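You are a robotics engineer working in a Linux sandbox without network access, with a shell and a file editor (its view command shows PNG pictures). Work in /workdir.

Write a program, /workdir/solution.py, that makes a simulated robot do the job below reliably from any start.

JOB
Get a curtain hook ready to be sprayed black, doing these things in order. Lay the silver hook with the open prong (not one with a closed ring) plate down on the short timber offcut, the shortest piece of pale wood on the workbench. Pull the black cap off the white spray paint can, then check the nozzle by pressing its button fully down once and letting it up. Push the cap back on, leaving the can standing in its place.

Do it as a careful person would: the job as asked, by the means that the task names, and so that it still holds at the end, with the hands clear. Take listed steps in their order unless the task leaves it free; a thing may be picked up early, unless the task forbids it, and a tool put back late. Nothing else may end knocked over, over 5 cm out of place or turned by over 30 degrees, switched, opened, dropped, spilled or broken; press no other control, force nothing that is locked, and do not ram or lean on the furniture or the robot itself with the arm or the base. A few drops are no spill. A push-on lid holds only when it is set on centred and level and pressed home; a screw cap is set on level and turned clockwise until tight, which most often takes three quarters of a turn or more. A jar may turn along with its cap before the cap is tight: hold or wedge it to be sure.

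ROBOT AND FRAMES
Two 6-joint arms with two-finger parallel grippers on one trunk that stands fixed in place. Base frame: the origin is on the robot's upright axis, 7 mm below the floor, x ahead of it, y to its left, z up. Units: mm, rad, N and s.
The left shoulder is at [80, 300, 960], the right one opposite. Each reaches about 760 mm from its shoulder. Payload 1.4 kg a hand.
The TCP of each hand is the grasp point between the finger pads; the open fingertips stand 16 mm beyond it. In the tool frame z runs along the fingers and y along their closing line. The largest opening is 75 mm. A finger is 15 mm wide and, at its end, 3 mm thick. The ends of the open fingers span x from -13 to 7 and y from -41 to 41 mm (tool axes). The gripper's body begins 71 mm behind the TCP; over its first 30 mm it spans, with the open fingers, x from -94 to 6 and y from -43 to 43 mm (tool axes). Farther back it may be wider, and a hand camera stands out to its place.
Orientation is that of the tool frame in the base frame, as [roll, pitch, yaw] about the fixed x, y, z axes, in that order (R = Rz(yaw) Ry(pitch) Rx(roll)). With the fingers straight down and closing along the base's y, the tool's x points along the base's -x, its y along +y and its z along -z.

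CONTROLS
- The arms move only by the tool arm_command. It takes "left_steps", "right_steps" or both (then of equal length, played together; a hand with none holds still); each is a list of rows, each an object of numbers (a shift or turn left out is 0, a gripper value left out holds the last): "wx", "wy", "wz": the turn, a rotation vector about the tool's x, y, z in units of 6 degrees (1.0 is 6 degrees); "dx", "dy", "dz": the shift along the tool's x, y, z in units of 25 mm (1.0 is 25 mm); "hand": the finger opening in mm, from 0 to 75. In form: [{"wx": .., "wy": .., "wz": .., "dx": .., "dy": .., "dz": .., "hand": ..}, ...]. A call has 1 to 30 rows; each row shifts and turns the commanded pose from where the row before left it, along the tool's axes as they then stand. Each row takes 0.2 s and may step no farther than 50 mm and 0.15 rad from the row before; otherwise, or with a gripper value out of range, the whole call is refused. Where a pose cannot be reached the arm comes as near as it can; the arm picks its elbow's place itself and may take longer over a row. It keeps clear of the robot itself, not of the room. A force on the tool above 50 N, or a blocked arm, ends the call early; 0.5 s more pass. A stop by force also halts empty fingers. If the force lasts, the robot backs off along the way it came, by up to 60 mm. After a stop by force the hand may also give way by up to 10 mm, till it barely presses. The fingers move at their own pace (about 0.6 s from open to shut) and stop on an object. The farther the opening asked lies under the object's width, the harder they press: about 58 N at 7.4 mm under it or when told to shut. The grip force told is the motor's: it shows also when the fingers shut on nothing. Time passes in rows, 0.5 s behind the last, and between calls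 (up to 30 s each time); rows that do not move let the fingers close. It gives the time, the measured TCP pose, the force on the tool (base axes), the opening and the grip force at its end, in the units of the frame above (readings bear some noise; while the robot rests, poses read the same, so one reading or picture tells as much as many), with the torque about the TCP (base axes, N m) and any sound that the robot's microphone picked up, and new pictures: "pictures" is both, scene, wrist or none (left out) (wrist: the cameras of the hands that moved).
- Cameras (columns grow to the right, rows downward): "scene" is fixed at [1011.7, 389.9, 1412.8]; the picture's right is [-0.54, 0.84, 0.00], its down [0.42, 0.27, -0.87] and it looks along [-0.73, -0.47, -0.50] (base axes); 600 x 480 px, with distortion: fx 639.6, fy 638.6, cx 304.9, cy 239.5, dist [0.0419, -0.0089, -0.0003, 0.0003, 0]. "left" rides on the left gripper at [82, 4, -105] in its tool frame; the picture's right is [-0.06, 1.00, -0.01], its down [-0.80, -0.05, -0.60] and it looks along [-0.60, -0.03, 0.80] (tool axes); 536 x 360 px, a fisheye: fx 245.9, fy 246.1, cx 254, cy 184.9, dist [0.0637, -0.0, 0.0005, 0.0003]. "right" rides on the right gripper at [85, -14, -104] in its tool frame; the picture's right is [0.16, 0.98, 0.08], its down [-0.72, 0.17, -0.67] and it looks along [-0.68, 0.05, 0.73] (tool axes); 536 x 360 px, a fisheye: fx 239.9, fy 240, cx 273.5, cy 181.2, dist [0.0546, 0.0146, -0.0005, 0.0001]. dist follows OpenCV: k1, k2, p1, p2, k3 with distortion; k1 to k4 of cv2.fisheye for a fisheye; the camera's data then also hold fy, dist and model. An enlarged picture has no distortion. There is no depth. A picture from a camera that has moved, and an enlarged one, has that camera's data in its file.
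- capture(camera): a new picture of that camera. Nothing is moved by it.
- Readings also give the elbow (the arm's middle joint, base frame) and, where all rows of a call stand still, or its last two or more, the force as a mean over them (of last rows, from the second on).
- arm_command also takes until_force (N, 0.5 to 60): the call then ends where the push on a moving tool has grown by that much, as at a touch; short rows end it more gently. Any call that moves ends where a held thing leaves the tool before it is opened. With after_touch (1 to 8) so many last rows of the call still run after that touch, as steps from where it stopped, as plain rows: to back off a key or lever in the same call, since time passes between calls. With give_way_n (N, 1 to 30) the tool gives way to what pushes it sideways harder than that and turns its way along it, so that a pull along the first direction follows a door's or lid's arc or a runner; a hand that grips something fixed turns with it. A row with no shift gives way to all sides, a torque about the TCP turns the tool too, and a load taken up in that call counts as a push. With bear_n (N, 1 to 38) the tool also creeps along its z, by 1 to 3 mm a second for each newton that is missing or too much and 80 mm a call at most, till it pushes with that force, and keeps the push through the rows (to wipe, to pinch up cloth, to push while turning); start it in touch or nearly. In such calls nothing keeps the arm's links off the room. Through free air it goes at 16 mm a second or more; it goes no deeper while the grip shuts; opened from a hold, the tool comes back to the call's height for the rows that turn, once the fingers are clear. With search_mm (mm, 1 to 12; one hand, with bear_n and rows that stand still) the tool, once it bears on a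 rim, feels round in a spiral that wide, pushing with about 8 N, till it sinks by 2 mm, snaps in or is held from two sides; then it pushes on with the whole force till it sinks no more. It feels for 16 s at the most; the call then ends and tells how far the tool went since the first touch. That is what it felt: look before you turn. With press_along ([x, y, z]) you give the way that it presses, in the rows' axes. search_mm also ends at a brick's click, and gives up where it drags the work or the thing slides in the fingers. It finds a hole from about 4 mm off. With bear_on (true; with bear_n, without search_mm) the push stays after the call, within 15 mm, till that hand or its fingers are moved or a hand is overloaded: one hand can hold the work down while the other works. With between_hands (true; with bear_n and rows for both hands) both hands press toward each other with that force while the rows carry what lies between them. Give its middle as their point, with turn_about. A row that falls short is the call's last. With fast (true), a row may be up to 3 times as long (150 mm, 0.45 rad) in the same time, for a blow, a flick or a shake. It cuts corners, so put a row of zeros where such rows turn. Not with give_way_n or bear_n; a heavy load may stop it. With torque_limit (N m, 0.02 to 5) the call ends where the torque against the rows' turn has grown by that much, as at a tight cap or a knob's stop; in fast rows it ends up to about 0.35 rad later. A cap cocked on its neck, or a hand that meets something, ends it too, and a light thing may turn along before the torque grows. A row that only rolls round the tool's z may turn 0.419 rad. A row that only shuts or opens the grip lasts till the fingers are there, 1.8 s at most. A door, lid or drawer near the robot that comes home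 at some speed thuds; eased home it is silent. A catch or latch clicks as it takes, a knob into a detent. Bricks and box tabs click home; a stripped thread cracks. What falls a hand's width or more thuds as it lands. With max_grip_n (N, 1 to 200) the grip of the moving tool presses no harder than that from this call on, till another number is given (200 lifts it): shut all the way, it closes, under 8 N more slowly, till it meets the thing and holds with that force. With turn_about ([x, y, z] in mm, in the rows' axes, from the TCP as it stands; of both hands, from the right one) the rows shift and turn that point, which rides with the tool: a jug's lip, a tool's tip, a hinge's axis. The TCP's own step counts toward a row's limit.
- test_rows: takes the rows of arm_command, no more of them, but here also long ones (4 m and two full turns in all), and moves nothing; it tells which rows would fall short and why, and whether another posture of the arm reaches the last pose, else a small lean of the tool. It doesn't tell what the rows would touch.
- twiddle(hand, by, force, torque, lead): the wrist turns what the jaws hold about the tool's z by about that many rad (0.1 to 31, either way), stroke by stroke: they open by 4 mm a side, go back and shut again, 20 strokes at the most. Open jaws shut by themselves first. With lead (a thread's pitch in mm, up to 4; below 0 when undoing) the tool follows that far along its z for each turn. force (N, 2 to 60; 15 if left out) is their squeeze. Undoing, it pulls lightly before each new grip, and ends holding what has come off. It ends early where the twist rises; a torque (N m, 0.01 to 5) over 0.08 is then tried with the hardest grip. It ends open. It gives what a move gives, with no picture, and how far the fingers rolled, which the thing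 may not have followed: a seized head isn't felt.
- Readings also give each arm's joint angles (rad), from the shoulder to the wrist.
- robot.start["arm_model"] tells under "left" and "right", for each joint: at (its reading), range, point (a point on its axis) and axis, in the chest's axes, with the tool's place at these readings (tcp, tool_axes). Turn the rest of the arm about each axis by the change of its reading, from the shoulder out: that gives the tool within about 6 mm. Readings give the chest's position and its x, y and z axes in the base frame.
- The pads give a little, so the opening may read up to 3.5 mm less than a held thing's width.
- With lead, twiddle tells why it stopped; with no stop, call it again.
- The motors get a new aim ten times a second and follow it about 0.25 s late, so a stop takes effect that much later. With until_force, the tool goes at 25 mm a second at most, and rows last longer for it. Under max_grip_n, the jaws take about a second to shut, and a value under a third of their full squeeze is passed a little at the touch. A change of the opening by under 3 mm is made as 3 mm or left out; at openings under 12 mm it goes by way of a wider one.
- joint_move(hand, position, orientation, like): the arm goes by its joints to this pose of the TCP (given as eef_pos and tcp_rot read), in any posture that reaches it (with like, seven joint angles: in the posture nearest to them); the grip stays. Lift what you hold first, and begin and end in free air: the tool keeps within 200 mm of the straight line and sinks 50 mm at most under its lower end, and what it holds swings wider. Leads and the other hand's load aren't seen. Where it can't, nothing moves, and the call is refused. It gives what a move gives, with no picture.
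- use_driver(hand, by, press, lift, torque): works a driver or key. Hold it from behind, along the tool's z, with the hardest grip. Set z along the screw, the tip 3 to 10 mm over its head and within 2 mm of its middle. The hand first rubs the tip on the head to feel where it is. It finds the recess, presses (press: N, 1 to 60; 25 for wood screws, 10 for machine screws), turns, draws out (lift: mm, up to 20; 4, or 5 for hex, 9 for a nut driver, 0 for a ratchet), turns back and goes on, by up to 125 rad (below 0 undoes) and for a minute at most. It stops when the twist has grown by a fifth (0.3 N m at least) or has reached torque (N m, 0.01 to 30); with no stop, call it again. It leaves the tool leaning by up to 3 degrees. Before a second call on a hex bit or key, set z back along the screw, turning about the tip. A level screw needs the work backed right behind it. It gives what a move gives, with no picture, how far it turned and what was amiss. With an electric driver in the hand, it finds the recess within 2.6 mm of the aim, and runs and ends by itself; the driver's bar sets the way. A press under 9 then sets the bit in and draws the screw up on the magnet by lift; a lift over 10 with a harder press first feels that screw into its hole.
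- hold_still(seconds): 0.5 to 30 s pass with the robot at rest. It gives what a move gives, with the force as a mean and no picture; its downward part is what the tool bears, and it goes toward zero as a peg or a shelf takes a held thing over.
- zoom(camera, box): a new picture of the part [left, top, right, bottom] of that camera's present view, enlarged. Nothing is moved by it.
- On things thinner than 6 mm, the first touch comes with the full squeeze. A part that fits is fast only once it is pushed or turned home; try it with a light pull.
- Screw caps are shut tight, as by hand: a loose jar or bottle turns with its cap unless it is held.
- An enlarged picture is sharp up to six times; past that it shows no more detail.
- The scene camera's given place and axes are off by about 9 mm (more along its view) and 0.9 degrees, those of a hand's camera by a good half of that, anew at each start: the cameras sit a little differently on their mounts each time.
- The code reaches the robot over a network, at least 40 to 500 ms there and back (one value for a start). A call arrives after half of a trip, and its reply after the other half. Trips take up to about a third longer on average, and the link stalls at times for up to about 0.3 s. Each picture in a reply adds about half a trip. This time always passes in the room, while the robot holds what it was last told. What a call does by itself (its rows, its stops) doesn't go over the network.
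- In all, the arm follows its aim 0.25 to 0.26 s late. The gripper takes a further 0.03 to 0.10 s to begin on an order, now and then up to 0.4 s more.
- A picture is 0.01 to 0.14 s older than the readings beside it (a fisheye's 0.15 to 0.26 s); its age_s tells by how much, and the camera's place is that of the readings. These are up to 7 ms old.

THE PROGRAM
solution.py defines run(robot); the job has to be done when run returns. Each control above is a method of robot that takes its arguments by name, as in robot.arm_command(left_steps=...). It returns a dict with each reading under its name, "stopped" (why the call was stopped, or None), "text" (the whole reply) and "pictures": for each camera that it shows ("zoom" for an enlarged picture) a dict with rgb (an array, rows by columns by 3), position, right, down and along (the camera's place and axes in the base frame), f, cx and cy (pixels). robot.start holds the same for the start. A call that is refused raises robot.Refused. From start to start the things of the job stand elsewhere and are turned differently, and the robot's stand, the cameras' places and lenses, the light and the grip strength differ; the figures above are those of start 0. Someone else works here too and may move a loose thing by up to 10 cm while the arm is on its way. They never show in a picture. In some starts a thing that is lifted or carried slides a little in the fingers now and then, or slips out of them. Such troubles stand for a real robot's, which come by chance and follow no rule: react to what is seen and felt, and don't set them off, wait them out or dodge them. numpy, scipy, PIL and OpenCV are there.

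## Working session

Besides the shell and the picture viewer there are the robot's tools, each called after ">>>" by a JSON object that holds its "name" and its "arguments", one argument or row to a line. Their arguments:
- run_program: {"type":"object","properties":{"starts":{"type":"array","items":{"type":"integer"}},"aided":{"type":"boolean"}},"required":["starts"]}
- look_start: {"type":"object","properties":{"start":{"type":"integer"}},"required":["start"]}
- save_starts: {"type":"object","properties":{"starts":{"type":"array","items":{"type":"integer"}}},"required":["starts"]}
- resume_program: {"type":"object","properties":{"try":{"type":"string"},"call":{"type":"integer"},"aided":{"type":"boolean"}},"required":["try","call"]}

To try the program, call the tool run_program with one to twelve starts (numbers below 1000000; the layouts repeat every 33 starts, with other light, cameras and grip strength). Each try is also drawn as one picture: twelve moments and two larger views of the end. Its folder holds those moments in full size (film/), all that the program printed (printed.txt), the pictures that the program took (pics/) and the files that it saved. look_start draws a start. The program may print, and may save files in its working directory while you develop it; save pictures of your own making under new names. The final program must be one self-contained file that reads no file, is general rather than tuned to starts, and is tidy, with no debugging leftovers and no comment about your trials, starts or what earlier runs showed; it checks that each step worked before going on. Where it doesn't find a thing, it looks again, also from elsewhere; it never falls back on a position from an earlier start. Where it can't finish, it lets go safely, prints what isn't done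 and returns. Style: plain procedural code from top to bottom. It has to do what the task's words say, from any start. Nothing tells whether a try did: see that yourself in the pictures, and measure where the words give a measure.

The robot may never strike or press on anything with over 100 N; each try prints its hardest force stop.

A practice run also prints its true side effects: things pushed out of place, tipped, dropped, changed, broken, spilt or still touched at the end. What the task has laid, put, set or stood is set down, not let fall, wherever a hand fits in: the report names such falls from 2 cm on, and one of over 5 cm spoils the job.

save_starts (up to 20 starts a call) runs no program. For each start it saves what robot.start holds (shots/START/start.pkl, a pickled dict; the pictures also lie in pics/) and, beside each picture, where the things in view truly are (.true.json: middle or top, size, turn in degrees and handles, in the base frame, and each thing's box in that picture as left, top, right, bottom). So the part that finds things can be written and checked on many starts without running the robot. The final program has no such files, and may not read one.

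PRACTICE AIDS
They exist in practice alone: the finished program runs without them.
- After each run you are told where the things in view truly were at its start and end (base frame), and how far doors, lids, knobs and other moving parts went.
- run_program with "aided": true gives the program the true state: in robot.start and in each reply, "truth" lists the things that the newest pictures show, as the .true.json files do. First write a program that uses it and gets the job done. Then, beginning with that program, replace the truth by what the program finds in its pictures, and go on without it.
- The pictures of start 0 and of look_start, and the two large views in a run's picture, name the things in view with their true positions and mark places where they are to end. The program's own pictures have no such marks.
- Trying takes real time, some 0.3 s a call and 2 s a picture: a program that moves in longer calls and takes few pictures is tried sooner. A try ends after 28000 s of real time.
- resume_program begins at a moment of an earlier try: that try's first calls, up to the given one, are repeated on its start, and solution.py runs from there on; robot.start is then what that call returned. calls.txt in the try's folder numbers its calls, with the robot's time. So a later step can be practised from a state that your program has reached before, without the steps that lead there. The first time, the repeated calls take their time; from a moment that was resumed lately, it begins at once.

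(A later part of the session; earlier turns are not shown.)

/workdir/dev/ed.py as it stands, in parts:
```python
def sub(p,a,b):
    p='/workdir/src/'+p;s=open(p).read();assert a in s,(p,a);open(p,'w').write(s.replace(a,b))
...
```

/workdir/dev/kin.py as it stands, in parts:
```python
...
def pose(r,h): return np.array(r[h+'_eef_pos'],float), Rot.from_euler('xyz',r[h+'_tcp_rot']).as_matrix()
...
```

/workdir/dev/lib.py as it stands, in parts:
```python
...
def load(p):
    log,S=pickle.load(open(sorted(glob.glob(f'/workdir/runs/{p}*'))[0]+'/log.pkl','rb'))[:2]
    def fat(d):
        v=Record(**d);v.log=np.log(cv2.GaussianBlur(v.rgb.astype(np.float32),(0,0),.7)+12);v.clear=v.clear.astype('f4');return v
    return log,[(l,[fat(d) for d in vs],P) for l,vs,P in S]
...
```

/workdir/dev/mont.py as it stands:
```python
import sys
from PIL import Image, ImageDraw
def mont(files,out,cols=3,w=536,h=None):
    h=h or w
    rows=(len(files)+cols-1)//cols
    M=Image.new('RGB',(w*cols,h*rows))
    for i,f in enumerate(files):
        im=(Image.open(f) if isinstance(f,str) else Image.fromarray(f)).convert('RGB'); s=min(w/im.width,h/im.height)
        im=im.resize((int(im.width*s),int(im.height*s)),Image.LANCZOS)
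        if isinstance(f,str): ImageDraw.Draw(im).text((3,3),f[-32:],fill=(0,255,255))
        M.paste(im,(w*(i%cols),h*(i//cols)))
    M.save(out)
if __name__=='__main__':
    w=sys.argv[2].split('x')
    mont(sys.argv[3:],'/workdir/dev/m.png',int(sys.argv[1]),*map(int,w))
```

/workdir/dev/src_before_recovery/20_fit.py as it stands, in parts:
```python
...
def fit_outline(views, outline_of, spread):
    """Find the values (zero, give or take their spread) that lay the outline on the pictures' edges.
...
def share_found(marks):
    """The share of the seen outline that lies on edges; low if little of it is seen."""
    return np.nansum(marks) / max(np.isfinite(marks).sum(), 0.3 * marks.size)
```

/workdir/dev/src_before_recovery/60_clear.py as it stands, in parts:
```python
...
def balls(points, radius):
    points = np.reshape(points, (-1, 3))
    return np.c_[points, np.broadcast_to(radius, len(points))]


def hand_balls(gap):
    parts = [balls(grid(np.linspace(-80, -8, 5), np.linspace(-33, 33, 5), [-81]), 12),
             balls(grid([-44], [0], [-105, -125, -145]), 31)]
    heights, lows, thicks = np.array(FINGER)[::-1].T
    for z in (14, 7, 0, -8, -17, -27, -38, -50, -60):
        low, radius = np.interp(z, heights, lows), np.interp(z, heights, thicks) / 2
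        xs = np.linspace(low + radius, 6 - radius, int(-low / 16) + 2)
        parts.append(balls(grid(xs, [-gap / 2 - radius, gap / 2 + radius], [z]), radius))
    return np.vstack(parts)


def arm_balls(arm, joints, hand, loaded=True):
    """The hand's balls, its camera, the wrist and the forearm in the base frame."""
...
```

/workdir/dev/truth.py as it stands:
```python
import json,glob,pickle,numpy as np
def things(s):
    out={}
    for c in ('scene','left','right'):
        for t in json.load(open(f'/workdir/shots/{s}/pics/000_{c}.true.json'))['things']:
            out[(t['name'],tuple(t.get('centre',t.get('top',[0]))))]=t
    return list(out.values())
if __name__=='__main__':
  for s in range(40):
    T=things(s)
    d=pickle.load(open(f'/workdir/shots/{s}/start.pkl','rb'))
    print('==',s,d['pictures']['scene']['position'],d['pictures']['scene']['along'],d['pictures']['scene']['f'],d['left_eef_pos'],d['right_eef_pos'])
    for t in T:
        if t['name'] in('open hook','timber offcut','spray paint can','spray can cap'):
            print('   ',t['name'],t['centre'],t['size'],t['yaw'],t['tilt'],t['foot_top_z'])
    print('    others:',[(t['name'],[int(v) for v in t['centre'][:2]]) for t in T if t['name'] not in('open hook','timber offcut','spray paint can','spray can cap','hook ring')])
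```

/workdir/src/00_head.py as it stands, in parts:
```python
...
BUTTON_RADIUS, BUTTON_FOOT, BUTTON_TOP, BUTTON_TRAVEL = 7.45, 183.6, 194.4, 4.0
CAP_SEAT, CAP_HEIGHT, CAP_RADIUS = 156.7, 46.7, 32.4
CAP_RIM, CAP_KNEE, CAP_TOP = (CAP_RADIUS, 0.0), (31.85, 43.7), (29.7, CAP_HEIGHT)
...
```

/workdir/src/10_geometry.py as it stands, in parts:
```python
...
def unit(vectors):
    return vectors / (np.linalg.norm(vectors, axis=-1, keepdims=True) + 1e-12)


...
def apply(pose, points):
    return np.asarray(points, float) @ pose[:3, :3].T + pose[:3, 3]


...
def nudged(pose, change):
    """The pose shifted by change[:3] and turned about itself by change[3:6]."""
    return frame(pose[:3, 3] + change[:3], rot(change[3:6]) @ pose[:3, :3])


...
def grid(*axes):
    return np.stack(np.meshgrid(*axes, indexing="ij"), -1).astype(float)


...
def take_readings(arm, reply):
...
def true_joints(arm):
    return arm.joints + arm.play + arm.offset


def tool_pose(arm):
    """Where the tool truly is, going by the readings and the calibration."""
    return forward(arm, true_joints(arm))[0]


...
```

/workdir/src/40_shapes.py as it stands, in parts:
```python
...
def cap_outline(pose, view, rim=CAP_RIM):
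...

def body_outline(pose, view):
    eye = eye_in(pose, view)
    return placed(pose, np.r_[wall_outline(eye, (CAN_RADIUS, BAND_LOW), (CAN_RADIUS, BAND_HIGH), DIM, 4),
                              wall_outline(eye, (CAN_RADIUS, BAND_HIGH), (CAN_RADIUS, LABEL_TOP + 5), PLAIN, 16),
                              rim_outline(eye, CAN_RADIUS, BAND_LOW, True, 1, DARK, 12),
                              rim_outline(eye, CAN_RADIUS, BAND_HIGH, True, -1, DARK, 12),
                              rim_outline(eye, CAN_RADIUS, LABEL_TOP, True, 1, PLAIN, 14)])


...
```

```bash
cd /workdir && for s in 28 20; do echo == $s; grep -n -B12 -A8 "^Trouble" runs/025_start$s/trace.txt | cut -c1-220; done; grep -n -B5 -A3 wider runs/025_start28/trace.txt | cut -c1-220
```

```text
== 28
23-   best_fit plate_outline [97]
24-   fit 1 prong165 [400.8 324.3 797.9] up [ 0.3 -0.2] yaw 37.0 share 0.88
25-   fit 2 prong101 [400.8 324.3 797.9] up [ 0.2 -0.2] yaw -143.0 share 0.79
26-   travel clear 99 legs 1
27-#30 75.9 r travel [ 350.9 -400.5 1078.4] miss [-0.9  0.5  1.6] [ 0.  -0.2 -0.2] F [-2.2  1.5 -2.5] gap 74.9 0.0
28-   STEP pick_hook
29-   plan pick [411.4 332.3 831.9] heading 37 dip 70 clear 53 cost 0
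30-#31 80.9 l grip [ 337.9  200.7 1079.5] miss [0. 0. 0.] [0. 0. 0.] F [ 2.2 -0.1  1.5] gap 35.9 0.1
31-   travel clear 33 legs 1
32-   TRUE 33 open hook [467.0, 252.0, 820.0] 30.0 0
33-#33 92.1 l travel [402.8 326.7 888.8] miss [ 0.4 -0.6  1.3] [-0.  -0.6  0.2] F [0.8 0.8 0.8] gap 35.9 0.1
34-   fit 3 hook [398.2 323.  796.1] up [0. 0.] yaw 37.5 share 0.00
35:Trouble: the hook is not where it should be.
36-#36 95.4 r move [ 349.6 -401.  1081.2] miss [ 0.4  1.  -1.2] [0.2 0.3 0. ] F [1.9 0.1 2.2] gap 74.9 0.2
37-   travel clear 99 legs 1
38-#37 97.2 r travel [ 350.3 -400.2 1079.1] miss [-0.3  0.2  0.9] [-0.1 -0.3 -0.2] F [-1.6 -0.2  0.8] gap 74.9 0.0
39-#38 98.8 r grip [ 350.3 -400.2 1079.1] miss [0. 0. 0.] [0. 0. 0.] F [-1.2 -0.2 -0.8] gap 74.9 0.1
40-#39 100.3 l move [402.2 326.5 887.9] miss [ 1.  -0.3  2.1] [-0.1 -0.4  0.1] F [ 2.5  1.1 -0.7] gap 35.9 0.1
41-   travel clear 31 legs 2
42-#42 118.7 l travel [ 350.6  401.2 1077.1] miss [-0.6 -1.2  2.9] [ 0.2 -0.2 -0.3] F [ 0.2 -0.8 -0.1] gap 35.9 0.1
43-#43 120.5 l grip [ 350.6  401.3 1077.1] miss [0. 0. 0.] [0. 0. 0.] F [ 0.2 -0.4  0.2] gap 74.9 0.0
== 20
33-   fit 3 hook [520.  254.8 798.4] up [0.7 0.2] yaw -123.7 share 0.78
34-#35 95.8 l move [502.7 229.7 888. ] miss [ 0.8 -0.1  0.3] [ 0.1 -0.2  0.2] F [-4.2  0.2 -0.4] gap 36.0 0.1
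35-   fit 4 hook [520.3 255.  798.6] up [0.7 0.2] yaw -123.7 share 0.78
36-#37 98.5 l move [506.9 234.3 867.5] miss [ 0.3  0.4 -1.4] [ 0.1 -0.  -0.3] F [ 0.3 -0.4  2.7] gap 36.0 0.0
37-   fit 5 hook [521.6 254.4 799.3] up [0.6 0.2] yaw -123.8 share 0.83
38-#39 101.3 l move [510.8 239.2 846.9] miss [ 0.4 -0.7  0.4] [-0.1 -0.2 -0.3] F [ 0.3 -1.6  0.9] gap 36.0 0.1
39-   fit 6 hook [522.1 254.4 799.6] up [0.4 0.2] yaw -123.8 share 0.82
40-#41 103.8 l move [513.5 242.  834.3] miss [ 0.2 -0.4 -0.9] [-0.1  0.2 -0.1] F [-0.2 -0.3  0.9] gap 36.0 0.2
41-   fit 7 hook [522.  254.4 799.4] up [0.5 0.2] yaw -123.8 share 0.82
42-#43 106.4 l grip [513.4 242.1 834. ] miss [0. 0. 0.] [0. 0. 0.] F [-1.2  0.   1.2] gap 4.3 53.7
43-   TRUE 44 open hook [510.0, 253.0, 823.0] -116.0 0
44-STOP est position: [0.0, -0.0, 960.0] | chest axes: [[1.0, 0.0, 0.0], [0.0, 1.0, 0.0], [0.0, 0.0, 1.0]] | stopped in row 10 (left hand): the held thing left the tool; the commanded pose is now the measured one
45:Trouble: an arm stopped: stopped in row 10 (left hand): the held thing left the tool; the commanded pose is now the measured one.
46-#46 112.2 r move [ 350.1 -399.6 1080.8] miss [-0.1 -0.4 -0.8] [ 0.2  0.3 -0.1] F [ 3.5 -1.4  2.4] gap 75.0 0.0
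47-   travel clear 99 legs 1
48-#47 114.1 r travel [ 349.2 -399.3 1079.3] miss [ 0.8 -0.7  0.7] [ 0.  -0.3 -0.2] F [-3.   1.5 -2.4] gap 75.0 0.1
49-#48 115.7 r grip [ 349.2 -399.3 1079.3] miss [0. 0. 0.] [0. 0. 0.] F [-3.   1.  -3.3] gap 75.0 0.1
50-#49 117.5 l grip [506.6 231.5 881.3] miss [0. 0. 0.] [0. 0. 0.] F [-0.2  0.   0.1] gap 36.0 0.0
51-#50 119.3 l move [504.6 229.4 886.4] miss [0.5 0.2 3.6] [ 0.1 -0.3  0.2] F [ 0.5  0.5 -2. ] gap 36.0 0.0
52-   travel clear 29 legs 2
53-#54 137.8 l travel [ 350.7  401.6 1081.4] miss [-0.7 -1.6 -1.4] [-0.3  0.5 -0.2] F [-0.4 -1.8 -2.2] gap 36.0 0.0
139-#129 318.5 r move [476.9 -72.7 999.1] miss [ -1.    6.2 -13. ] [-0.2  0.7  0.3] F [ 1.8 -2.4  7. ] gap 74.9 0.0
140-#130 320.5 r move [476.9 -72.4 997.9] miss [ -0.9   5.9 -11.8] [-0.4  0.8  0.5] F [ 1.6 -5.6 10. ] gap 74.5 0.0
141-#131 322.2 r move [479.6 -70.  996.3] miss [ -3.6   3.4 -10.2] [-0.9  1.4  0.6] F [-0.4 -6.2  6.9] gap 74.9 0.1 ('heard', 'pop')
142-#132 324.0 r move [479.1 -70.2 995.8] miss [-3.1  3.6 -9.7] [-0.7  1.2  0.7] F [ 0.3 -5.5  7.2] gap 74.9 0.1
143-#133 325.8 r move [479.2 -69.9 995.4] miss [-3.2  3.3 -9.3] [-0.6  1.2  0.6] F [ 1.1 -6.2  8.6] gap 74.5 0.0
144:wider can
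145-   fit 25 can [474.5 -63.9 796.5] up [ 0.9 -0.5] yaw 0.0 share 0.72
146-#135 328.1 r grip [475.9 -67.5 993.8] miss [0. 0. 0.] [0. 0. 0.] F [-2.8 -5.8  7.1] gap 65.9 54.1 ('heard', 'snap')
147-#136 329.5 l pull 3.0 [475.5 -67.1 928.8] miss [0. 0. 0.] [0. 0. 0.] F [-3.4  3.2  5.4] gap 65.1 54.5
```

```bash
cd /workdir && sed -n 100,175p runs/025_start28/trace.txt | cut -c1-200; ls runs/025_start28 | head -80 | tr '\n' ' '
```

```text
#89 223.5 l grip [507.   54.  871.7] miss [0. 0. 0.] [0. 0. 0.] F [ 0.5 -0.3  0.2] gap 36.3 0.2
#90 226.8 l move [497.1  55.2 929.1] miss [-0.2 -0.2  0.9] [-0.2  0.2  0.2] F [-0.4  1.6 -1.9] gap 36.3 0.2
   fit 15 hook [494.7  55.  836.6] up [-0.2  0.3] yaw -4.4 share 0.83
   STEP pull_cap
   plan hold [473.6 -66.6 922.4] heading -20 dip 5 clear 26 cost 2
   travel clear 99 legs 1
#92 230.9 r travel [ 350.3 -400.2 1080.6] miss [-0.3  0.2 -0.6] [0.1 0.2 0.1] F [-0.1  0.9 -2.2] gap 74.9 0.0
#93 232.6 l grip [497.2  55.1 929.9] miss [0. 0. 0.] [0. 0. 0.] F [ 4.4 -2.2  0.4] gap 74.9 0.1
   travel clear 28 legs 3
#99 264.0 l travel [413.8 -45.9 958.2] miss [1.5 0.5 4.2] [-0.3 -0.1 -0.2] F [-2.1  3.   0.3] gap 74.9 0.2
   fit 16 can [476.3 -69.6 803.7] up [0.3 0.5] yaw -0.0 share 0.80
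#101 266.2 l move [415.  -47.3 969.3] miss [ 0.8  1.1 -0.6] [-0.1  0.  -0.1] F [-1.  -0.6 -2.2] gap 74.9 0.0
   fit 17 can [475.2 -68.1 801.7] up [0.5 0.4] yaw -0.0 share 0.77
#103 269.0 l move [439.3 -53.8 951.4] miss [-0.9  0.2 -0.7] [-0.1 -0.2 -0.2] F [-1.8  3.3  1.9] gap 74.9 0.0
   fit 18 can [476.1 -68.5 802.3] up [0.2 0.4] yaw -0.0 share 0.90
#105 271.7 l move [458.7 -60.9 935.8] miss [ 0.4 -0.3  1.4] [-0.3 -0.2 -0.2] F [-2.7  2.6  1.6] gap 74.9 0.1
   fit 19 can [476.7 -68.9 802.7] up [0.1 0.4] yaw -0.0 share 0.86
#107 274.1 l move [474.3 -67.5 929.7] miss [-0.1  0.6 -2. ] [0.2 0.1 0.1] F [-3.6  1.9  1.4] gap 74.9 0.2
   fit 20 can [476.5 -68.9 802.5] up [0.2 0.5] yaw -0.0 share 0.89
#109 276.3 l grip [474.7 -67.3 929.7] miss [0. 0. 0.] [0. 0. 0.] F [-3.8  3.8  1.9] gap 65.1 55.8
   plan pull [476.5 -68.9 988.2] heading 60 dip 60 clear 6 cost 29
#110 279.0 r grip [ 350.3 -400.2 1080.6] miss [0. 0. 0.] [0. 0. 0.] F [-0.4  0.5 -1.9] gap 74.9 0.1
   travel clear 14 legs 3
#113 295.8 r travel [ 463.3  -89.6 1036.6] miss [-0.5 -3.1 -0.7] [-0.2  0.3 -0.4] F [-5.2 -2.2 -2.1] gap 74.9 0.1
   fit 21 can [475.9 -68.1 800.6] up [ 0.2 -0.1] yaw -0.0 share 0.86
#115 297.9 r move [ 462.5  -93.1 1031.1] miss [0.4 0.8 2.9] [ 0.2 -0.5 -0.2] F [5.3 2.8 3.3] gap 74.9 0.0
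#116 299.4 r move [ 462.7  -92.  1030.9] miss [ 0.1 -0.3  3. ] [ 0.2 -0.4 -0.2] F [2.9 1.6 0.5] gap 74.9 0.1
#117 301.0 r move [ 463.4  -91.2 1033.5] miss [-0.5 -1.   0.4] [ 0.1  0.2 -0.2] F [3.6 1.9 0.3] gap 74.9 0.1
   fit 22 can [475.8 -67.7 800.4] up [ 0.3 -0.1] yaw -0.0 share 0.88
#119 303.8 r move [ 467.4  -81.1 1014.2] miss [ 0.9 -1.1  0.5] [ 0.2 -0.  -0.4] F [2.1 0.9 1.9] gap 74.9 0.1
#120 305.4 r move [ 467.5  -83.1 1012.5] miss [0.8 0.9 2.2] [ 0.1  0.1 -0.2] F [5.4 3.  3. ] gap 74.9 0.0
#121 306.9 r move [ 469.5  -82.9 1015.8] miss [-1.2  0.6 -1.1] [-0.   0.4 -0. ] F [-5.2 -2.4 -2.6] gap 74.9 0.0
   fit 23 can [476.1 -67.3 800.5] up [ 0.2 -0.1] yaw -0.0 share 0.87
#123 309.6 r move [ 474.8  -74.5 1002.8] miss [-1.6  0.8 -4.7] [-0.3  0.9  0. ] F [2.6 0.4 2.3] gap 74.9 0.0
#124 311.1 r move [ 476.3  -74.  1001.1] miss [-3.   0.2 -3. ] [-0.4  1.1  0.1] F [ 2.7 -1.1  2.4] gap 74.9 0.0
#125 312.9 r move [ 475.7  -74.2 1000. ] miss [-2.5  0.5 -2. ] [-0.   0.7  0.2] F [-3.2 -2.4 -0.2] gap 74.9 0.0
#126 314.5 r move [476.6 -73.7 999.3] miss [-3.3 -0.1 -1.2] [-0.1  0.8  0.2] F [-3.9 -3.7 -0.2] gap 74.9 0.2
#127 316.1 r move [476.  -73.8 999.1] miss [-2.7  0.1 -1.1] [-0.   0.5  0.2] F [-0.7 -0.1  1.2] gap 74.9 0.1
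   fit 24 can [475.1 -66.3 800.4] up [ 0.3 -0.1] yaw -0.0 share 0.86
#129 318.5 r move [476.9 -72.7 999.1] miss [ -1.    6.2 -13. ] [-0.2  0.7  0.3] F [ 1.8 -2.4  7. ] gap 74.9 0.0
#130 320.5 r move [476.9 -72.4 997.9] miss [ -0.9   5.9 -11.8] [-0.4  0.8  0.5] F [ 1.6 -5.6 10. ] gap 74.5 0.0
#131 322.2 r move [479.6 -70.  996.3] miss [ -3.6   3.4 -10.2] [-0.9  1.4  0.6] F [-0.4 -6.2  6.9] gap 74.9 0.1 ('heard', 'pop')
#132 324.0 r move [479.1 -70.2 995.8] miss [-3.1  3.6 -9.7] [-0.7  1.2  0.7] F [ 0.3 -5.5  7.2] gap 74.9 0.1
#133 325.8 r move [479.2 -69.9 995.4] miss [-3.2  3.3 -9.3] [-0.6  1.2  0.6] F [ 1.1 -6.2  8.6] gap 74.5 0.0
wider can
   fit 25 can [474.5 -63.9 796.5] up [ 0.9 -0.5] yaw 0.0 share 0.72
#135 328.1 r grip [475.9 -67.5 993.8] miss [0. 0. 0.] [0. 0. 0.] F [-2.8 -5.8  7.1] gap 65.9 54.1 ('heard', 'snap')
#136 329.5 l pull 3.0 [475.5 -67.1 928.8] miss [0. 0. 0.] [0. 0. 0.] F [-3.4  3.2  5.4] gap 65.1 54.5
#136 329.5 r pull [476.1 -67.5 993.8] miss [0. 0. 0.] [0. 0. 0.] F [ 3.1 -1.8  8.4] gap 65.9 54.9
#137 330.7 l pull 4.5 [475.3 -67.5 928.5] miss [0. 0. 0.] [0. 0. 0.] F [-2.6  3.7  3.3] gap 65.1 55.3
#137 330.7 r pull [476.2 -67.4 993.8] miss [0. 0. 0.] [0. 0. 0.] F [-4.1 -5.   4.8] gap 65.9 54.8
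#138 331.9 l pull 6.0 [475.3 -67.4 927.3] miss [0. 0. 0.] [0. 0. 0.] F [-3.7  3.1  7.1] gap 65.1 54.7
#138 331.9 r pull [476.6 -67.2 995. ] miss [0. 0. 0.] [0. 0. 0.] F [ 5.8 -1.6  8.5] gap 65.9 54.4
#139 333.1 l pull 7.5 [475.2 -67.6 926.9] miss [0. 0. 0.] [0. 0. 0.] F [-4.   2.3  6.8] gap 65.1 54.7 ('heard', 'pop')
#139 333.1 r pull [476.6 -67.2 995.4] miss [0. 0. 0.] [0. 0. 0.] F [-0.9 -4.7  2.9] gap 65.9 54.6 ('heard', 'pop')
popped at 7.5 pop most 20
   TRUE 140 spray can cap [481.0, -61.0, 1002.0] -83.0 4
#140 336.2 r move [ 470.7  -60.9 1020.3] miss [ 5.2 -6.6 21.5] [ 1.3 -2.9 -0.9] F [-2.6 -1.9 -1.5] gap 65.9 55.2
   TRUE 141 spray can cap [480.0, -59.0, 1013.0] -83.0 3
#141 338.4 r move [ 470.9  -60.5 1030.5] miss [ 5.  -7.  11.3] [ 0.8 -2.2 -0.6] F [-2.9 -1.1 -2.7] gap 65.9 55.0
#142 340.4 r move [ 470.5  -64.  1027.7] miss [ 5.4 -3.5 14.1] [ 1.1 -2.2 -0.4] F [-1.8  0.  -3.3] gap 65.9 55.0
   TRUE 143 spray can cap [484.0, -64.0, 1017.0] -84.0 2
#143 342.4 r move [ 473.2  -64.2 1034.6] miss [ 2.7 -3.2  7.1] [ 0.6 -1.  -0.4] F [ 2.8  0.7 -0.4] gap 65.9 54.8
#144 344.1 r move [ 474.1  -64.6 1039.2] miss [ 1.9 -2.8  2.6] [ 0.1 -0.3 -0.3] F [-2.   0.9 -1.7] gap 65.9 54.9
   fit 26 cap [474.4 -62.9 998.9] up [1.6 0.3] yaw 0.3 share 0.88
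   fit 27 can [476.8 -66.8 801.3] up [ 0.4 -0.3] yaw -0.0 share 0.82
#148 348.8 l grip [475.9 -66.9 929.3] miss [0. 0. 0.] [0. 0. 0.] F [-1.2  1.2  1.4] gap 74.9 0.1
#149 352.8 l move [418.7 -49.1 971.5] miss [-1.1  3.4 -2.2] [0.3 0.6 0.2] F [ 1.7 -2.4 -1.7] gap 74.9 0.0
   travel clear 4 legs 3
#155 385.4 l travel [ 351.8  401.6 1078.7] miss [-1.8 -1.6  1.3] [-0.   0.5  0.1] F [-3.  -0.7 -2.9] gap 74.9 0.0
   STEP park_cap
   plan park [ 557.6 -180.2  833.3] heading 13 dip 59 clear 32 cost 3
   travel clear 9 legs 3
   TRUE 156 spray can cap [507.0, -149.0, 1081.0] -114.0 11
   TRUE 157 spray can cap [537.0, -189.0, 956.0] -130.0 0
#158 405.0 r travel [ 526.  -186.9  966.7] miss [ 2.5 -0.3  6.6] [ 0.1 -1.   0.1] F [-3.7 -1.4  0.6] gap 65.9 55.1
calls.txt film film.png fit001_prong165.jpg fit002_prong101.jpg fit003_hook.jpg fit005_prong160.jpg fit006_prong91.jpg fit007_hook.jpg fit008_hook.jpg fit009_hook.jpg fit010_hook.jpg fit011_hook.jpg fit012_hook.jpg fit013_hook.jpg fit014_offcut.jpg fit015_hook.jpg fit016_can.jpg fit017_can.jpg fit018_can.jpg fit019_can.jpg fit020_can.jpg fit021_can.jpg fit022_can.jpg fit023_can.jpg fit024_can.jpg fit025_can.jpg fit026_cap.jpg fit027_can.jpg fit028_cap.jpg fit029_cap.jpg fit030_can.jpg fit031_can.jpg fit032_can.jpg fit033_can.jpg fit034_can.jpg fit035_neck.jpg fit036_button.jpg fit037_neck.jpg fit038_button.jpg fit039_neck.jpg fit040_button.jpg fit041_neck.jpg fit042_button.jpg fit043_neck.jpg fit044_button.jpg fit045_neck.jpg fit046_button.jpg fit047_cap.jpg fit048_cap.jpg fit049_cap.jpg fit050_cap.jpg fit051_cap.jpg fit052_cap.jpg fit053_cap.jpg fit054_can.jpg fit055_cap.jpg fit056_can.jpg fit057_cap.jpg fit058_can.jpg fit059_cap.jpg fit060_can.jpg fit061_cap.jpg fit062_can.jpg fit063_can.jpg fit064_hook.jpg fit065_can.jpg log.pkl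 pics printed.txt solution.py trace.txt 
```

```bash
cd /workdir && cat > dev/t40.py <<'EOF'
from lib import *
log,S=load('025_start28')
R=[v[0].arm for l,v,P in S if l=='can' and v[0].arm.name=='right'][0]
L=[v[0].arm for l,v,P in S if l=='can' and v[0].arm.name=='left'][0]
for a in (L,R): a.held=None
for i in (113,121,123,127,129,131,133,135,139,140,141,144):
    r=log[i][2]
    for a in (L,R): take_readings(a,r)
    A=arm_balls(L,true_joints(L),hand_balls(L.gap));B=arm_balls(R,true_joints(R),hand_balls(R.gap))
    D=cdist(A[:,:3],B[:,:3])-A[:,3:]-B[:,3];k,m=np.unravel_index(D.argmin(),D.shape)
    print(i,'%.1f'%D.min(),'L',apply(np.linalg.inv(tool_pose(L)),A[k,:3]),A[k,3],'R',apply(np.linalg.inv(tool_pose(R)),B[m,:3]),B[m,3],'FL',r['left_contact_force'],r['left_moment'],'FR',r['right_contact_force'],r['right_moment'],tool_pose(L)[:3,3])
T={}
for n,k,r in log:
    for t in r.get('truth',[]): T[t['name'],tuple(np.round(np.array(t['centre'])/40))]=t
for t in T.values():
    if np.linalg.norm(np.array(t['centre'][:2])-[476,-67])<260 and 'cap' not in t['name']: print(t['name'],t['centre'],t.get('size'),t.get('yaw'),t.get('foot_top_z'))
EOF
cd dev && python3 t40.py; ls ../runs/025_start28/film; python3 mont.py 3 500 ../runs/025_start28/fit02[1-6]*.jpg
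```

```text
113 16.4 L [-81.   -45.55 -60.  ] 13.0 R [ 3.07 40.38 -0.  ] 2.928571428571429 FL [-4.8, 3.5, 2.0] [-0.15, -0.11, 0.0] FR [-5.2, -2.2, -2.1] [0.02, -0.01, 0.0] [474.75 -67.23 929.77]
121 14.1 L [-81.   -45.55 -60.  ] 13.0 R [  1.13  42.32 -17.  ] 4.869565217391305 FL [-4.1, 2.9, 2.1] [-0.06, -0.08, -0.01] FR [-5.2, -2.4, -2.6] [-0.02, -0.06, 0.02] [474.75 -67.23 929.77]
123 13.7 L [-80.  -16.5 -81. ] 12.0 R [ -0.61  44.06 -27.  ] 6.608695652173913 FL [-4.0, 3.4, 1.3] [-0.06, -0.16, 0.02] FR [2.6, 0.4, 2.3] [0.05, 0.08, 0.07] [474.76 -67.24 929.69]
127 12.7 L [-80.  -16.5 -81. ] 12.0 R [ -2.6   46.05 -38.  ] 8.6 FL [-4.2, 3.3, 1.3] [0.03, -0.1, -0.07] FR [-0.7, -0.1, 1.2] [0.05, 0.11, 0.01] [475.05 -67.01 929.68]
129 12.6 L [-68.6   43.55 -50.  ] 11.0 R [-21.64  40.38   0.  ] 2.928571428571429 FL [-3.8, 4.1, 2.5] [-0.14, -0.38, -0.2] FR [1.8, -2.4, 7.0] [0.09, 0.43, 0.26] [474.92 -67.27 929.42]
131 9.7 L [-68.6   43.55 -50.  ] 11.0 R [-21.64  40.38   0.  ] 2.928571428571429 FL [-4.5, 4.5, 1.6] [-0.12, -0.39, -0.15] FR [-0.4, -6.2, 6.9] [0.19, 0.52, 0.29] [475.23 -67.26 929.67]
133 9.4 L [-68.6   43.55 -50.  ] 11.0 R [-21.64  40.18   0.  ] 2.928571428571429 FL [-3.7, 4.1, 1.6] [-0.31, -0.66, -0.25] FR [1.1, -6.2, 8.6] [0.21, 0.75, 0.38] [475.23 -67.26 929.67]
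135 9.4 L [-68.6   43.55 -50.  ] 11.0 R [-21.64  35.88   0.  ] 2.928571428571429 FL [-3.1, 3.6, 0.9] [-0.33, -0.82, -0.18] FR [-3.5, -6.3, 6.9] [0.0, 0.52, 0.21] [475.53 -67.18 929.97]
139 9.7 L [-68.6   43.55 -50.  ] 11.0 R [-21.64  35.88   0.  ] 2.928571428571429 FL [-4.0, 2.3, 6.8] [-0.42, -0.87, -0.28] FR [-0.9, -4.7, 2.9] [0.2, 0.76, 0.34] [475.13 -67.65 926.93]
140 10.5 L [-81.    45.55 -60.  ] 13.0 R [-15.02  35.25   7.  ] 2.303571428571429 FL [-3.5, 2.4, 8.6] [-0.04, -0.11, 0.08] FR [-2.6, -1.9, -1.5] [0.01, -0.05, 0.05] [475.04 -67.61 926.59]
141 12.6 L [-81.    45.55 -60.  ] 13.0 R [-8.39 34.63 14.  ] 1.6785714285714284 FL [-2.9, 1.6, 7.4] [-0.07, -0.11, 0.04] FR [-2.9, -1.1, -2.7] [0.0, -0.07, 0.0] [475.01 -67.97 926.8 ]
144 20.8 L [-81.    45.55 -60.  ] 13.0 R [-8.39 34.63 14.  ] 1.6785714285714284 FL [-3.4, 2.0, 8.3] [-0.14, -0.05, -0.01] FR [-2.0, 0.9, -1.7] [-0.03, -0.08, 0.01] [475.08 -67.69 926.6 ]
timber offcut [504.0, 56.0, 816.0] [200.0, 89.0, 38.0] 176.0 [797.0, 835.0]
spray paint can [486.0, -69.0, 887.0] [66.0, 66.0, 179.0] -83.0 [797.0, 976.0]
wood screw [631.0, 111.0, 800.0] [9.0, 9.0, 35.0] 9.0 [793.0, 808.0]
open hook [502.0, 121.0, 898.0] [80.0, 37.0, 46.0] 7.0 [875.0, 922.0]
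open hook [500.0, 56.0, 898.0] [80.0, 37.0, 46.0] -4.0 [875.0, 921.0]
open hook [501.0, 56.0, 869.0] [80.0, 37.0, 46.0] -4.0 [845.0, 893.0]
open hook [504.0, 54.0, 858.0] [80.0, 37.0, 46.0] -5.0 [835.0, 882.0]
spray button [486.0, -69.0, 987.0] None None None
00_0s.png
01_27s.png
02_64s.png
03_94s.png
04_120s.png
05_165s.png
06_206s.png
07_261s.png
08_326s.png
09_418s.png
10_490s.png
11_582s.png
```

View /workdir/dev/m.png

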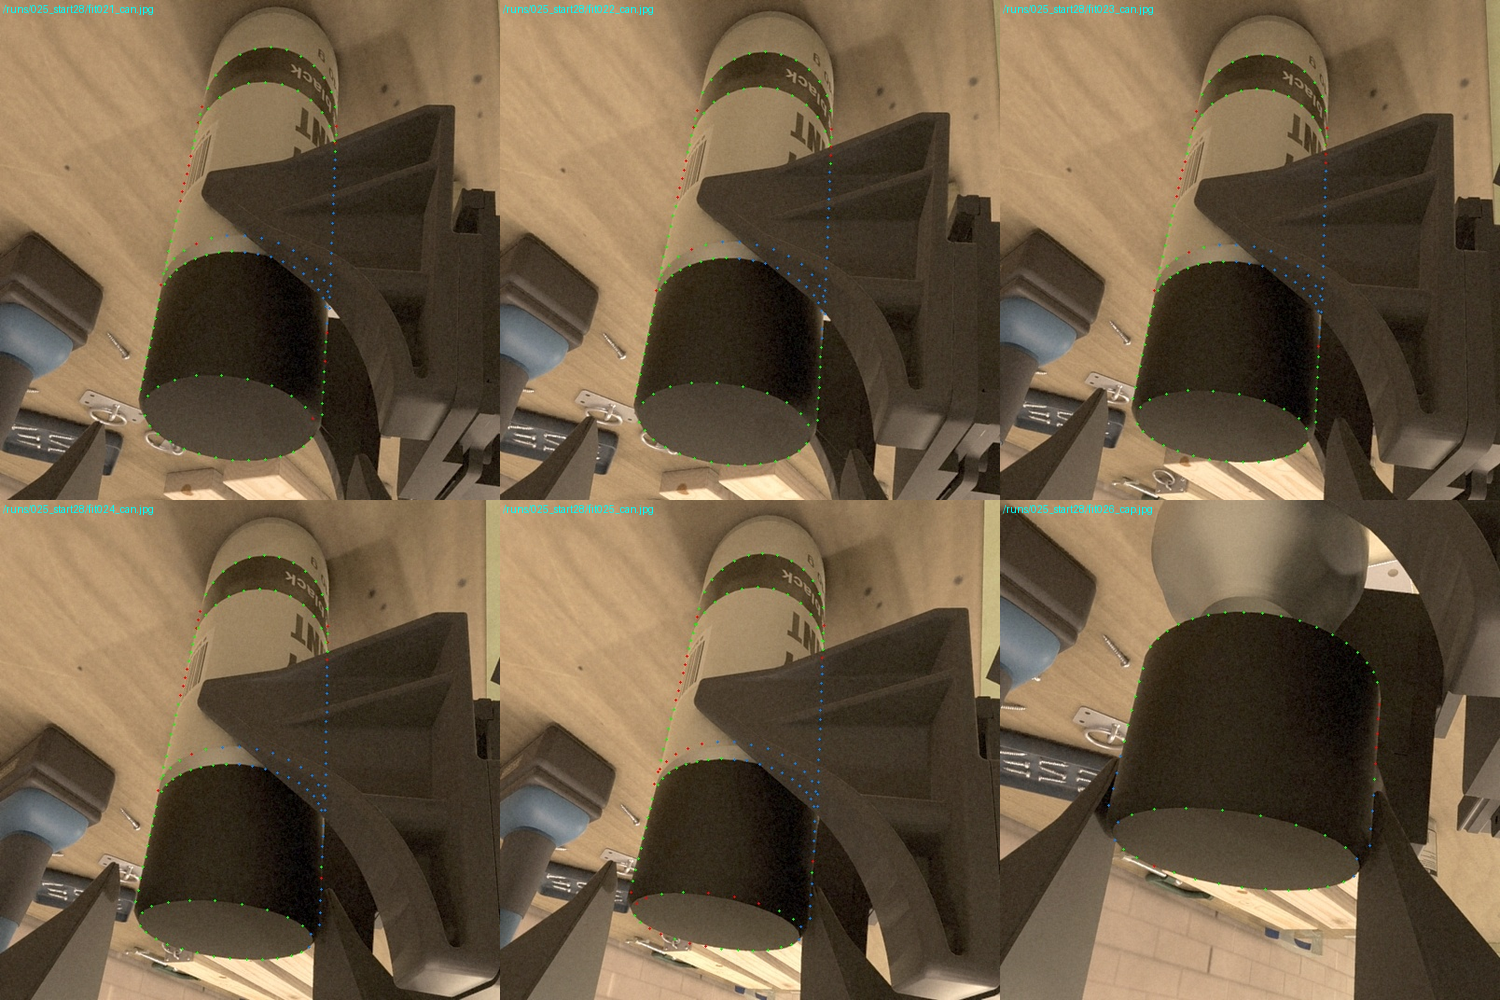

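View /workdir/runs/025_start28/film/08_326s.png

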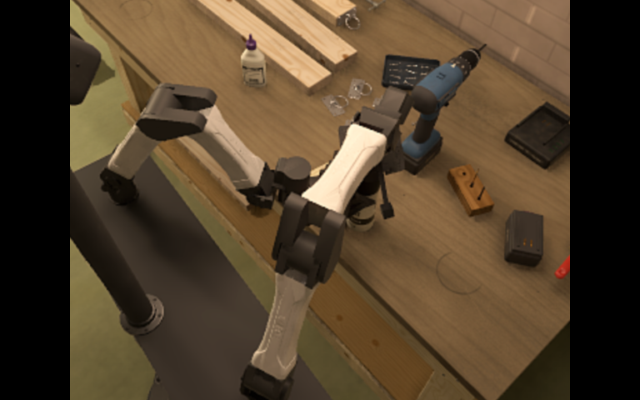

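```bash
cd /workdir
grep -n "fit 4[3-9]\|fit 5[0-9]\|rel " runs/025_start27/trace.txt | cut -c1-170; python3 dev/mont.py 3 500 runs/025_start27/fit04[3-5]*.jpg runs/025_start27/fit04[7-9]_cap.jpg runs/025_start27/fit05[1-2]_cap.jpg; ls -la dev/m.png
```

```text
203:   fit 43 cap [ 485.3 -340.9  790.9] up [ 0.4 -0.1] yaw -45.6 share 1.00
207:   fit 44 cap [ 476.7 -311.6  925.8] up [ 0.5 -0.6] yaw -45.4 share 0.53
217:   fit 45 cap [ 544.6 -195.7 1001.9] up [1.3 0.7] yaw 36.4 share 0.47
240:   fit 46 survey bench 795.9
249:   fit 47 prong160 [530.6  18.2 832. ] up [0.4 0.1] yaw -157.6 share 0.47
250:   fit 48 prong67 [530.2  17.7 832.1] up [ 0.2 -0.9] yaw 23.1 share 0.53
263:   fit 49 cap [ 544.6 -195.2 1000.8] up [ 1.4 -0. ] yaw 36.5 share 0.56
264:   fit 50 can [ 544.8 -195.5  797.6] up [ 0.2 -0.1] yaw 0.0 share 0.81
265:   rel [-0.7  0.6 46.5] ([([534.0, -213.0, 886.0], 0), ([534.0, -215.0, 1027.0], 1)], -0.0)
268:   fit 51 cap [ 544.9 -195.6  994.6] up [0.6 0.1] yaw 36.4 share 0.53
269:   fit 52 can [ 545.6 -195.2  797.5] up [ 0.1 -0.2] yaw 0.0 share 0.85
270:   rel [-0.8  0.1 40.4] ([([534.0, -213.0, 886.0], 0), ([533.0, -216.0, 1021.0], 1)], -0.0)
273:   fit 53 cap [ 546.3 -199.4  978.7] up [0.3 1. ] yaw 36.0 share 0.84
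274:   fit 54 can [ 545.9 -195.7  797.6] up [ 0.  -0.1] yaw 0.0 share 0.84
275:   rel [ 0.3 -3.3 24.4] ([([534.0, -213.0, 886.0], 0), ([534.0, -216.0, 1004.0], 1)], -0.0)
278:   fit 55 cap [ 546.  -196.7  966.4] up [0.2 0.2] yaw 35.7 share 0.91
279:   fit 56 can [ 545.7 -195.   797.1] up [-0.  -0.2] yaw 0.0 share 0.86
280:   rel [ 0.4 -1.1 12.6] ([([534.0, -213.0, 886.0], 0), ([534.0, -214.0, 993.0], 0)], -0.0)
282:   fit 57 cap [ 546.1 -196.2  960.5] up [0.1 0.1] yaw 35.7 share 0.95
283:   fit 58 can [ 545.7 -194.7  797.1] up [-0.  -0.2] yaw 0.0 share 0.87
284:   rel [ 0.4 -0.8  6.7] ([([534.0, -213.0, 886.0], 0), ([534.0, -214.0, 987.0], 0)], -0.0)
295:   fit 59 can [ 543.2 -195.1  795.6] up [ 0.4 -0.1] yaw 0.0 share 0.86
-rw-r--r-- 1 agent agent 1247846 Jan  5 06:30 dev/m.png
```

View /workdir/dev/m.png

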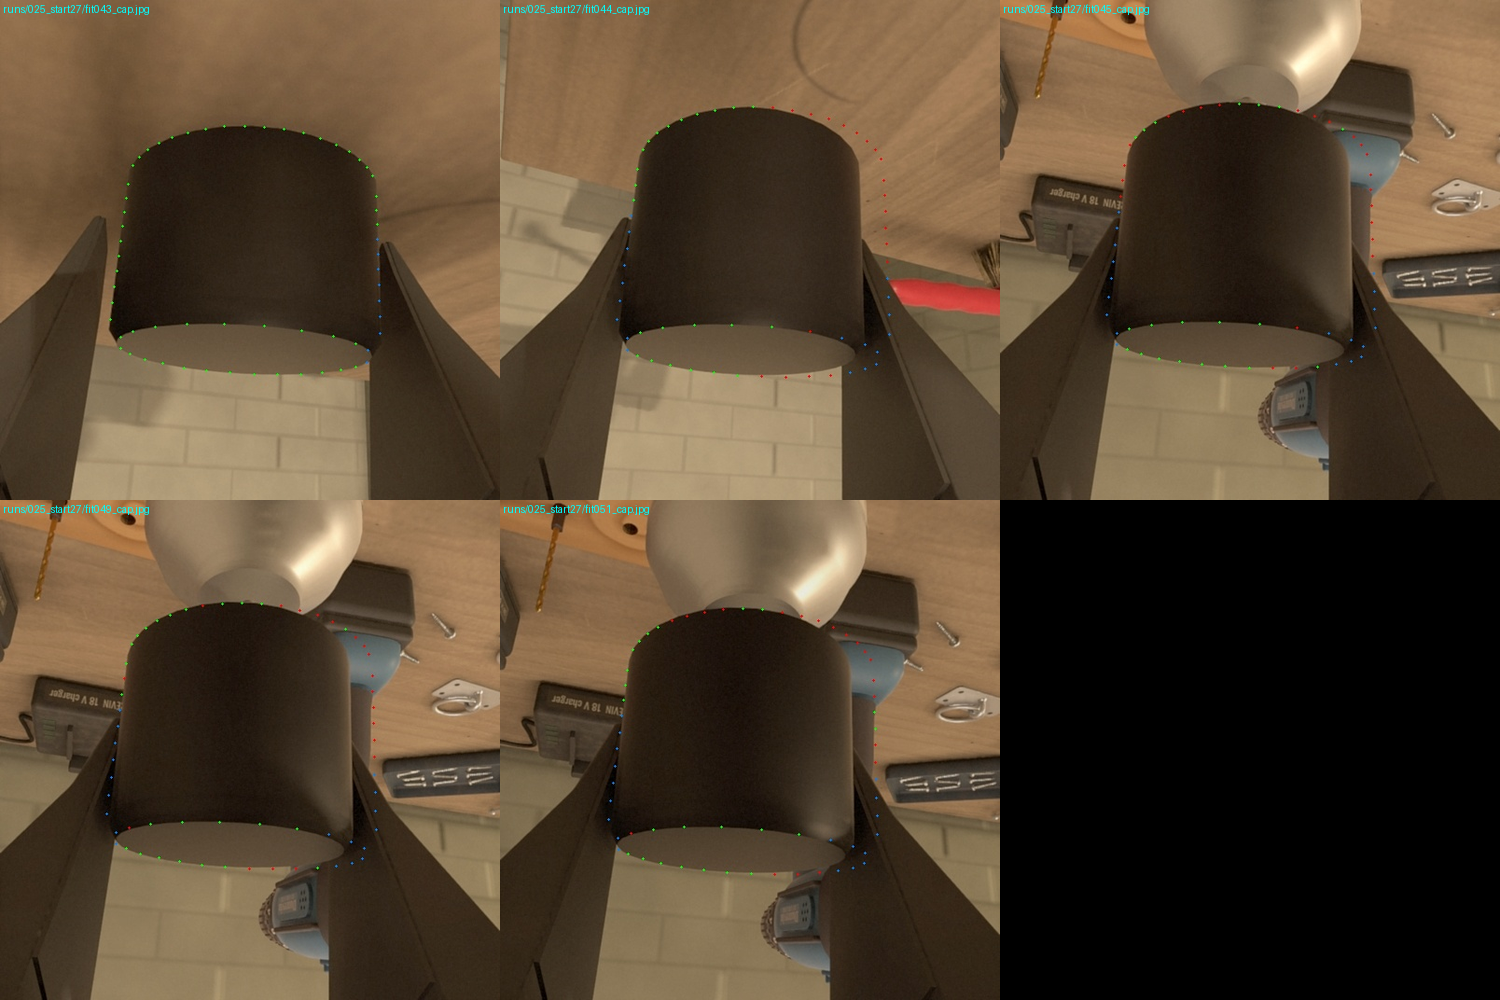

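```bash
cd /workdir && cat > dev/t41.py <<'EOF'
from lib import *
for run in sorted(glob.glob('/workdir/runs/02[45]_*')):
    log,S=load(os.path.basename(run))
    for i,(l,vs,P) in enumerate(S):
        v=vs[0]
        if l=='cap' and v.gap<70:
            T=v.pose@np.linalg.inv(v.arm.mount);y=T[:3,1];x=unit(np.cross(y,P[:3,2]))
            def o(c,view):
                Q=nudged(P,c);r=cap_outline(Q,view);d=r[:,:3]-Q[:3,3]
                r[:,:3]+=np.outer(d@y,y)*(c[6]+v.gap/66-1)
                return r
            c,m=fit_outline([v],o,[3,3,3,.03,.03,1e-5,.02])
            print(run[-8:],i,'gap %.1f'%v.gap,'width %.1f'%(66*(c[6]+v.gap/66)),'share %.2f'%share_found(m),'in tool',apply(np.linalg.inv(T)@nudged(P,c),[0,0,29]))
EOF
cd dev && python3 t41.py 2>&1 | awk 'NR<=45'
```

```text
4_start1 36 gap 65.4 width 66.5 share 0.98 in tool [2.39 0.03 1.75]
4_start1 38 gap 65.4 width 66.1 share 0.93 in tool [ 2.52 -0.11  1.66]
4_start1 58 gap 61.2 width 61.7 share 0.95 in tool [-1.85 -0.13  0.02]
4_start1 59 gap 61.2 width 61.5 share 1.00 in tool [-1.74 -0.16 -0.11]
4_start1 61 gap 61.2 width 61.6 share 0.98 in tool [-1.77 -0.12 -0.09]
4_start1 63 gap 65.7 width 66.4 share 1.00 in tool [-1.77 -0.05 -0.02]
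4_start1 65 gap 65.7 width 66.3 share 0.98 in tool [-1.74 -0.04 -0.01]
4_start1 67 gap 65.7 width 66.4 share 1.00 in tool [-1.75 -0.02 -0.01]
_start12 22 gap 66.5 width 66.5 share 0.91 in tool [3.61 0.22 0.37]
_start12 24 gap 66.5 width 66.3 share 0.98 in tool [3.63 0.13 0.37]
_start12 48 gap 61.6 width 61.3 share 0.95 in tool [ 0.26  0.47 -0.37]
_start12 49 gap 61.6 width 61.5 share 0.93 in tool [ 0.25  0.47 -0.4 ]
_start12 51 gap 61.6 width 61.4 share 1.00 in tool [ 0.28  0.45 -0.45]
_start12 53 gap 66.9 width 66.5 share 1.00 in tool [ 0.24  0.34 -0.39]
_start12 55 gap 66.9 width 66.4 share 0.98 in tool [ 0.28  0.32 -0.42]
_start12 57 gap 66.9 width 66.4 share 0.98 in tool [ 0.25  0.33 -0.4 ]
4_start7 22 gap 65.5 width 66.4 share 0.91 in tool [ 1.64  0.44 -0.77]
4_start7 24 gap 65.5 width 66.2 share 0.93 in tool [ 1.73  0.36 -0.81]
4_start7 46 gap 62.5 width 62.0 share 1.00 in tool [-0.63  0.64 -1.03]
4_start7 47 gap 62.5 width 63.4 share 0.84 in tool [-1.45  0.77  0.71]
4_start7 49 gap 62.5 width 63.5 share 0.74 in tool [-1.54  0.77  0.97]
4_start7 51 gap 66.8 width 66.3 share 0.91 in tool [-0.58  0.49 -1.1 ]
4_start7 53 gap 67.0 width 66.2 share 0.91 in tool [-0.58  0.51 -1.07]
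4_start7 55 gap 67.0 width 66.3 share 0.98 in tool [-0.59  0.5  -1.07]
_start16 22 gap 66.1 width 66.6 share 1.00 in tool [ 0.48  0.6  -0.19]
_start16 27 gap 66.1 width 66.0 share 0.98 in tool [ 0.66  0.38 -0.45]
_start16 49 gap 62.3 width 63.4 share 0.84 in tool [-0.11  0.03  2.26]
_start16 50 gap 62.3 width 63.5 share 0.73 in tool [-0.18  0.08  2.56]
_start16 52 gap 62.3 width 64.3 share 0.67 in tool [-0.29 -0.1   3.09]
_start16 54 gap 66.8 width 66.2 share 1.00 in tool [ 0.37 -0.04  0.27]
_start16 56 gap 66.8 width 66.2 share 0.98 in tool [ 0.38 -0.02  0.25]
_start16 58 gap 66.8 width 66.2 share 0.98 in tool [ 0.39 -0.03  0.24]
_start20 30 gap 66.2 width 66.5 share 0.98 in tool [1.68 0.18 1.31]
_start20 32 gap 66.2 width 66.1 share 1.00 in tool [1.83 0.05 1.12]
_start20 54 gap 61.7 width 61.3 share 1.00 in tool [-0.77  0.56  0.22]
_start20 55 gap 61.7 width 63.2 share 0.80 in tool [-1.89  0.9   2.84]
_start20 57 gap 61.7 width 63.0 share 0.82 in tool [-1.75  0.83  2.51]
_start20 59 gap 66.9 width 66.3 share 0.96 in tool [-0.75  0.47  0.2 ]
_start20 61 gap 66.9 width 66.3 share 0.98 in tool [-0.75  0.5   0.26]
_start20 63 gap 66.9 width 66.3 share 1.00 in tool [-0.75  0.5   0.25]
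_start26 22 gap 65.5 width 66.5 share 0.98 in tool [2.06 0.44 0.39]
_start26 24 gap 65.5 width 66.2 share 0.95 in tool [2.06 0.31 0.41]
_start26 44 gap 58.7 width 59.8 share 0.93 in tool [3.54 0.62 4.93]
_start26 45 gap 58.7 width 59.6 share 0.93 in tool [3.66 0.52 4.71]
_start26 47 gap 58.7 width 59.6 share 1.00 in tool [3.63 0.48 4.72]
```

```bash
cd /workdir/dev && cat ed.py truth.py && python3 - <<'EOF'
from ed import *
sub('40_shapes','''def body_outline(pose, view):''','''def held_cap_outline(pose, view):
    """The cap, squeezed to the opening of the fingers."""
    rows, across = cap_outline(pose, view), view.pose[:3, :3] @ view.arm.mount[1, :3]
    rows[:, :3] -= max(1 - view.gap / CAP_WIDTH, 0) * np.outer((rows[:, :3] - pose[:3, 3]) @ across, across)
    return rows


def body_outline(pose, view):''')
sub('00_head','CAP_SEAT, CAP_HEIGHT, CAP_RADIUS = 156.7, 46.7, 32.4','CAP_SEAT, CAP_HEIGHT, CAP_RADIUS, CAP_WIDTH = 156.7, 46.7, 32.4, 66.0')
sub('60_clear','''        parts.append(balls(grid(xs, [-gap / 2 - radius, gap / 2 + radius], [z]), radius))
''','''        parts.append(balls(grid(xs, sides * (gap / 2 + radius), [z]), radius))
        if radius > 4:
            parts.append(balls(grid([low + 2, 4], sides * (gap / 2 + 2 * radius - 2), [z]), 2))
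''')
sub('60_clear','''    parts = [balls(grid(np.linspace(-80, -8, 5), np.linspace(-33, 33, 5), [-81]), 12),
''','''    """The gripper's body, its motor and the fingers, with small balls along their edges."""
    sides = np.array([-1, 1])
    parts = [balls(grid(np.linspace(-80, -8, 5), np.linspace(-33, 33, 5), [-81]), 12),
             balls(grid([-92, 4], np.linspace(*sides * (gap / 2 + 24), 11), [-72]), 2),
''')
EOF
```

```text
def sub(p,a,b):
    p='/workdir/src/'+p;s=open(p).read();assert a in s,(p,a);open(p,'w').write(s.replace(a,b))
def between(p,a,b,new):
    p='/workdir/src/'+p;s=open(p).read();i=s.index(a);j=s.index(b,i) if b else len(s);open(p,'w').write(s[:i]+new+s[j:])
import json,glob,pickle,numpy as np
def things(s):
    out={}
    for c in ('scene','left','right'):
        for t in json.load(open(f'/workdir/shots/{s}/pics/000_{c}.true.json'))['things']:
            out[(t['name'],tuple(t.get('centre',t.get('top',[0]))))]=t
    return list(out.values())
if __name__=='__main__':
  for s in range(40):
    T=things(s)
    d=pickle.load(open(f'/workdir/shots/{s}/start.pkl','rb'))
    print('==',s,d['pictures']['scene']['position'],d['pictures']['scene']['along'],d['pictures']['scene']['f'],d['left_eef_pos'],d['right_eef_pos'])
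    for t in T:
        if t['name'] in('open hook','timber offcut','spray paint can','spray can cap'):
            print('   ',t['name'],t['centre'],t['size'],t['yaw'],t['tilt'],t['foot_top_z'])
    print('    others:',[(t['name'],[int(v) for v in t['centre'][:2]]) for t in T if t['name'] not in('open hook','timber offcut','spray paint can','spray can cap','hook ring')])Traceback (most recent call last):
  File "<stdin>", line 2, in <module>
  File "/workdir/dev/ed.py", line 2, in sub
    p='/workdir/src/'+p;s=open(p).read();assert a in s,(p,a);open(p,'w').write(s.replace(a,b))
                          ~~~~^^^
FileNotFoundError: [Errno 2] No such file or directory: '/workdir/src/40_shapes'
```

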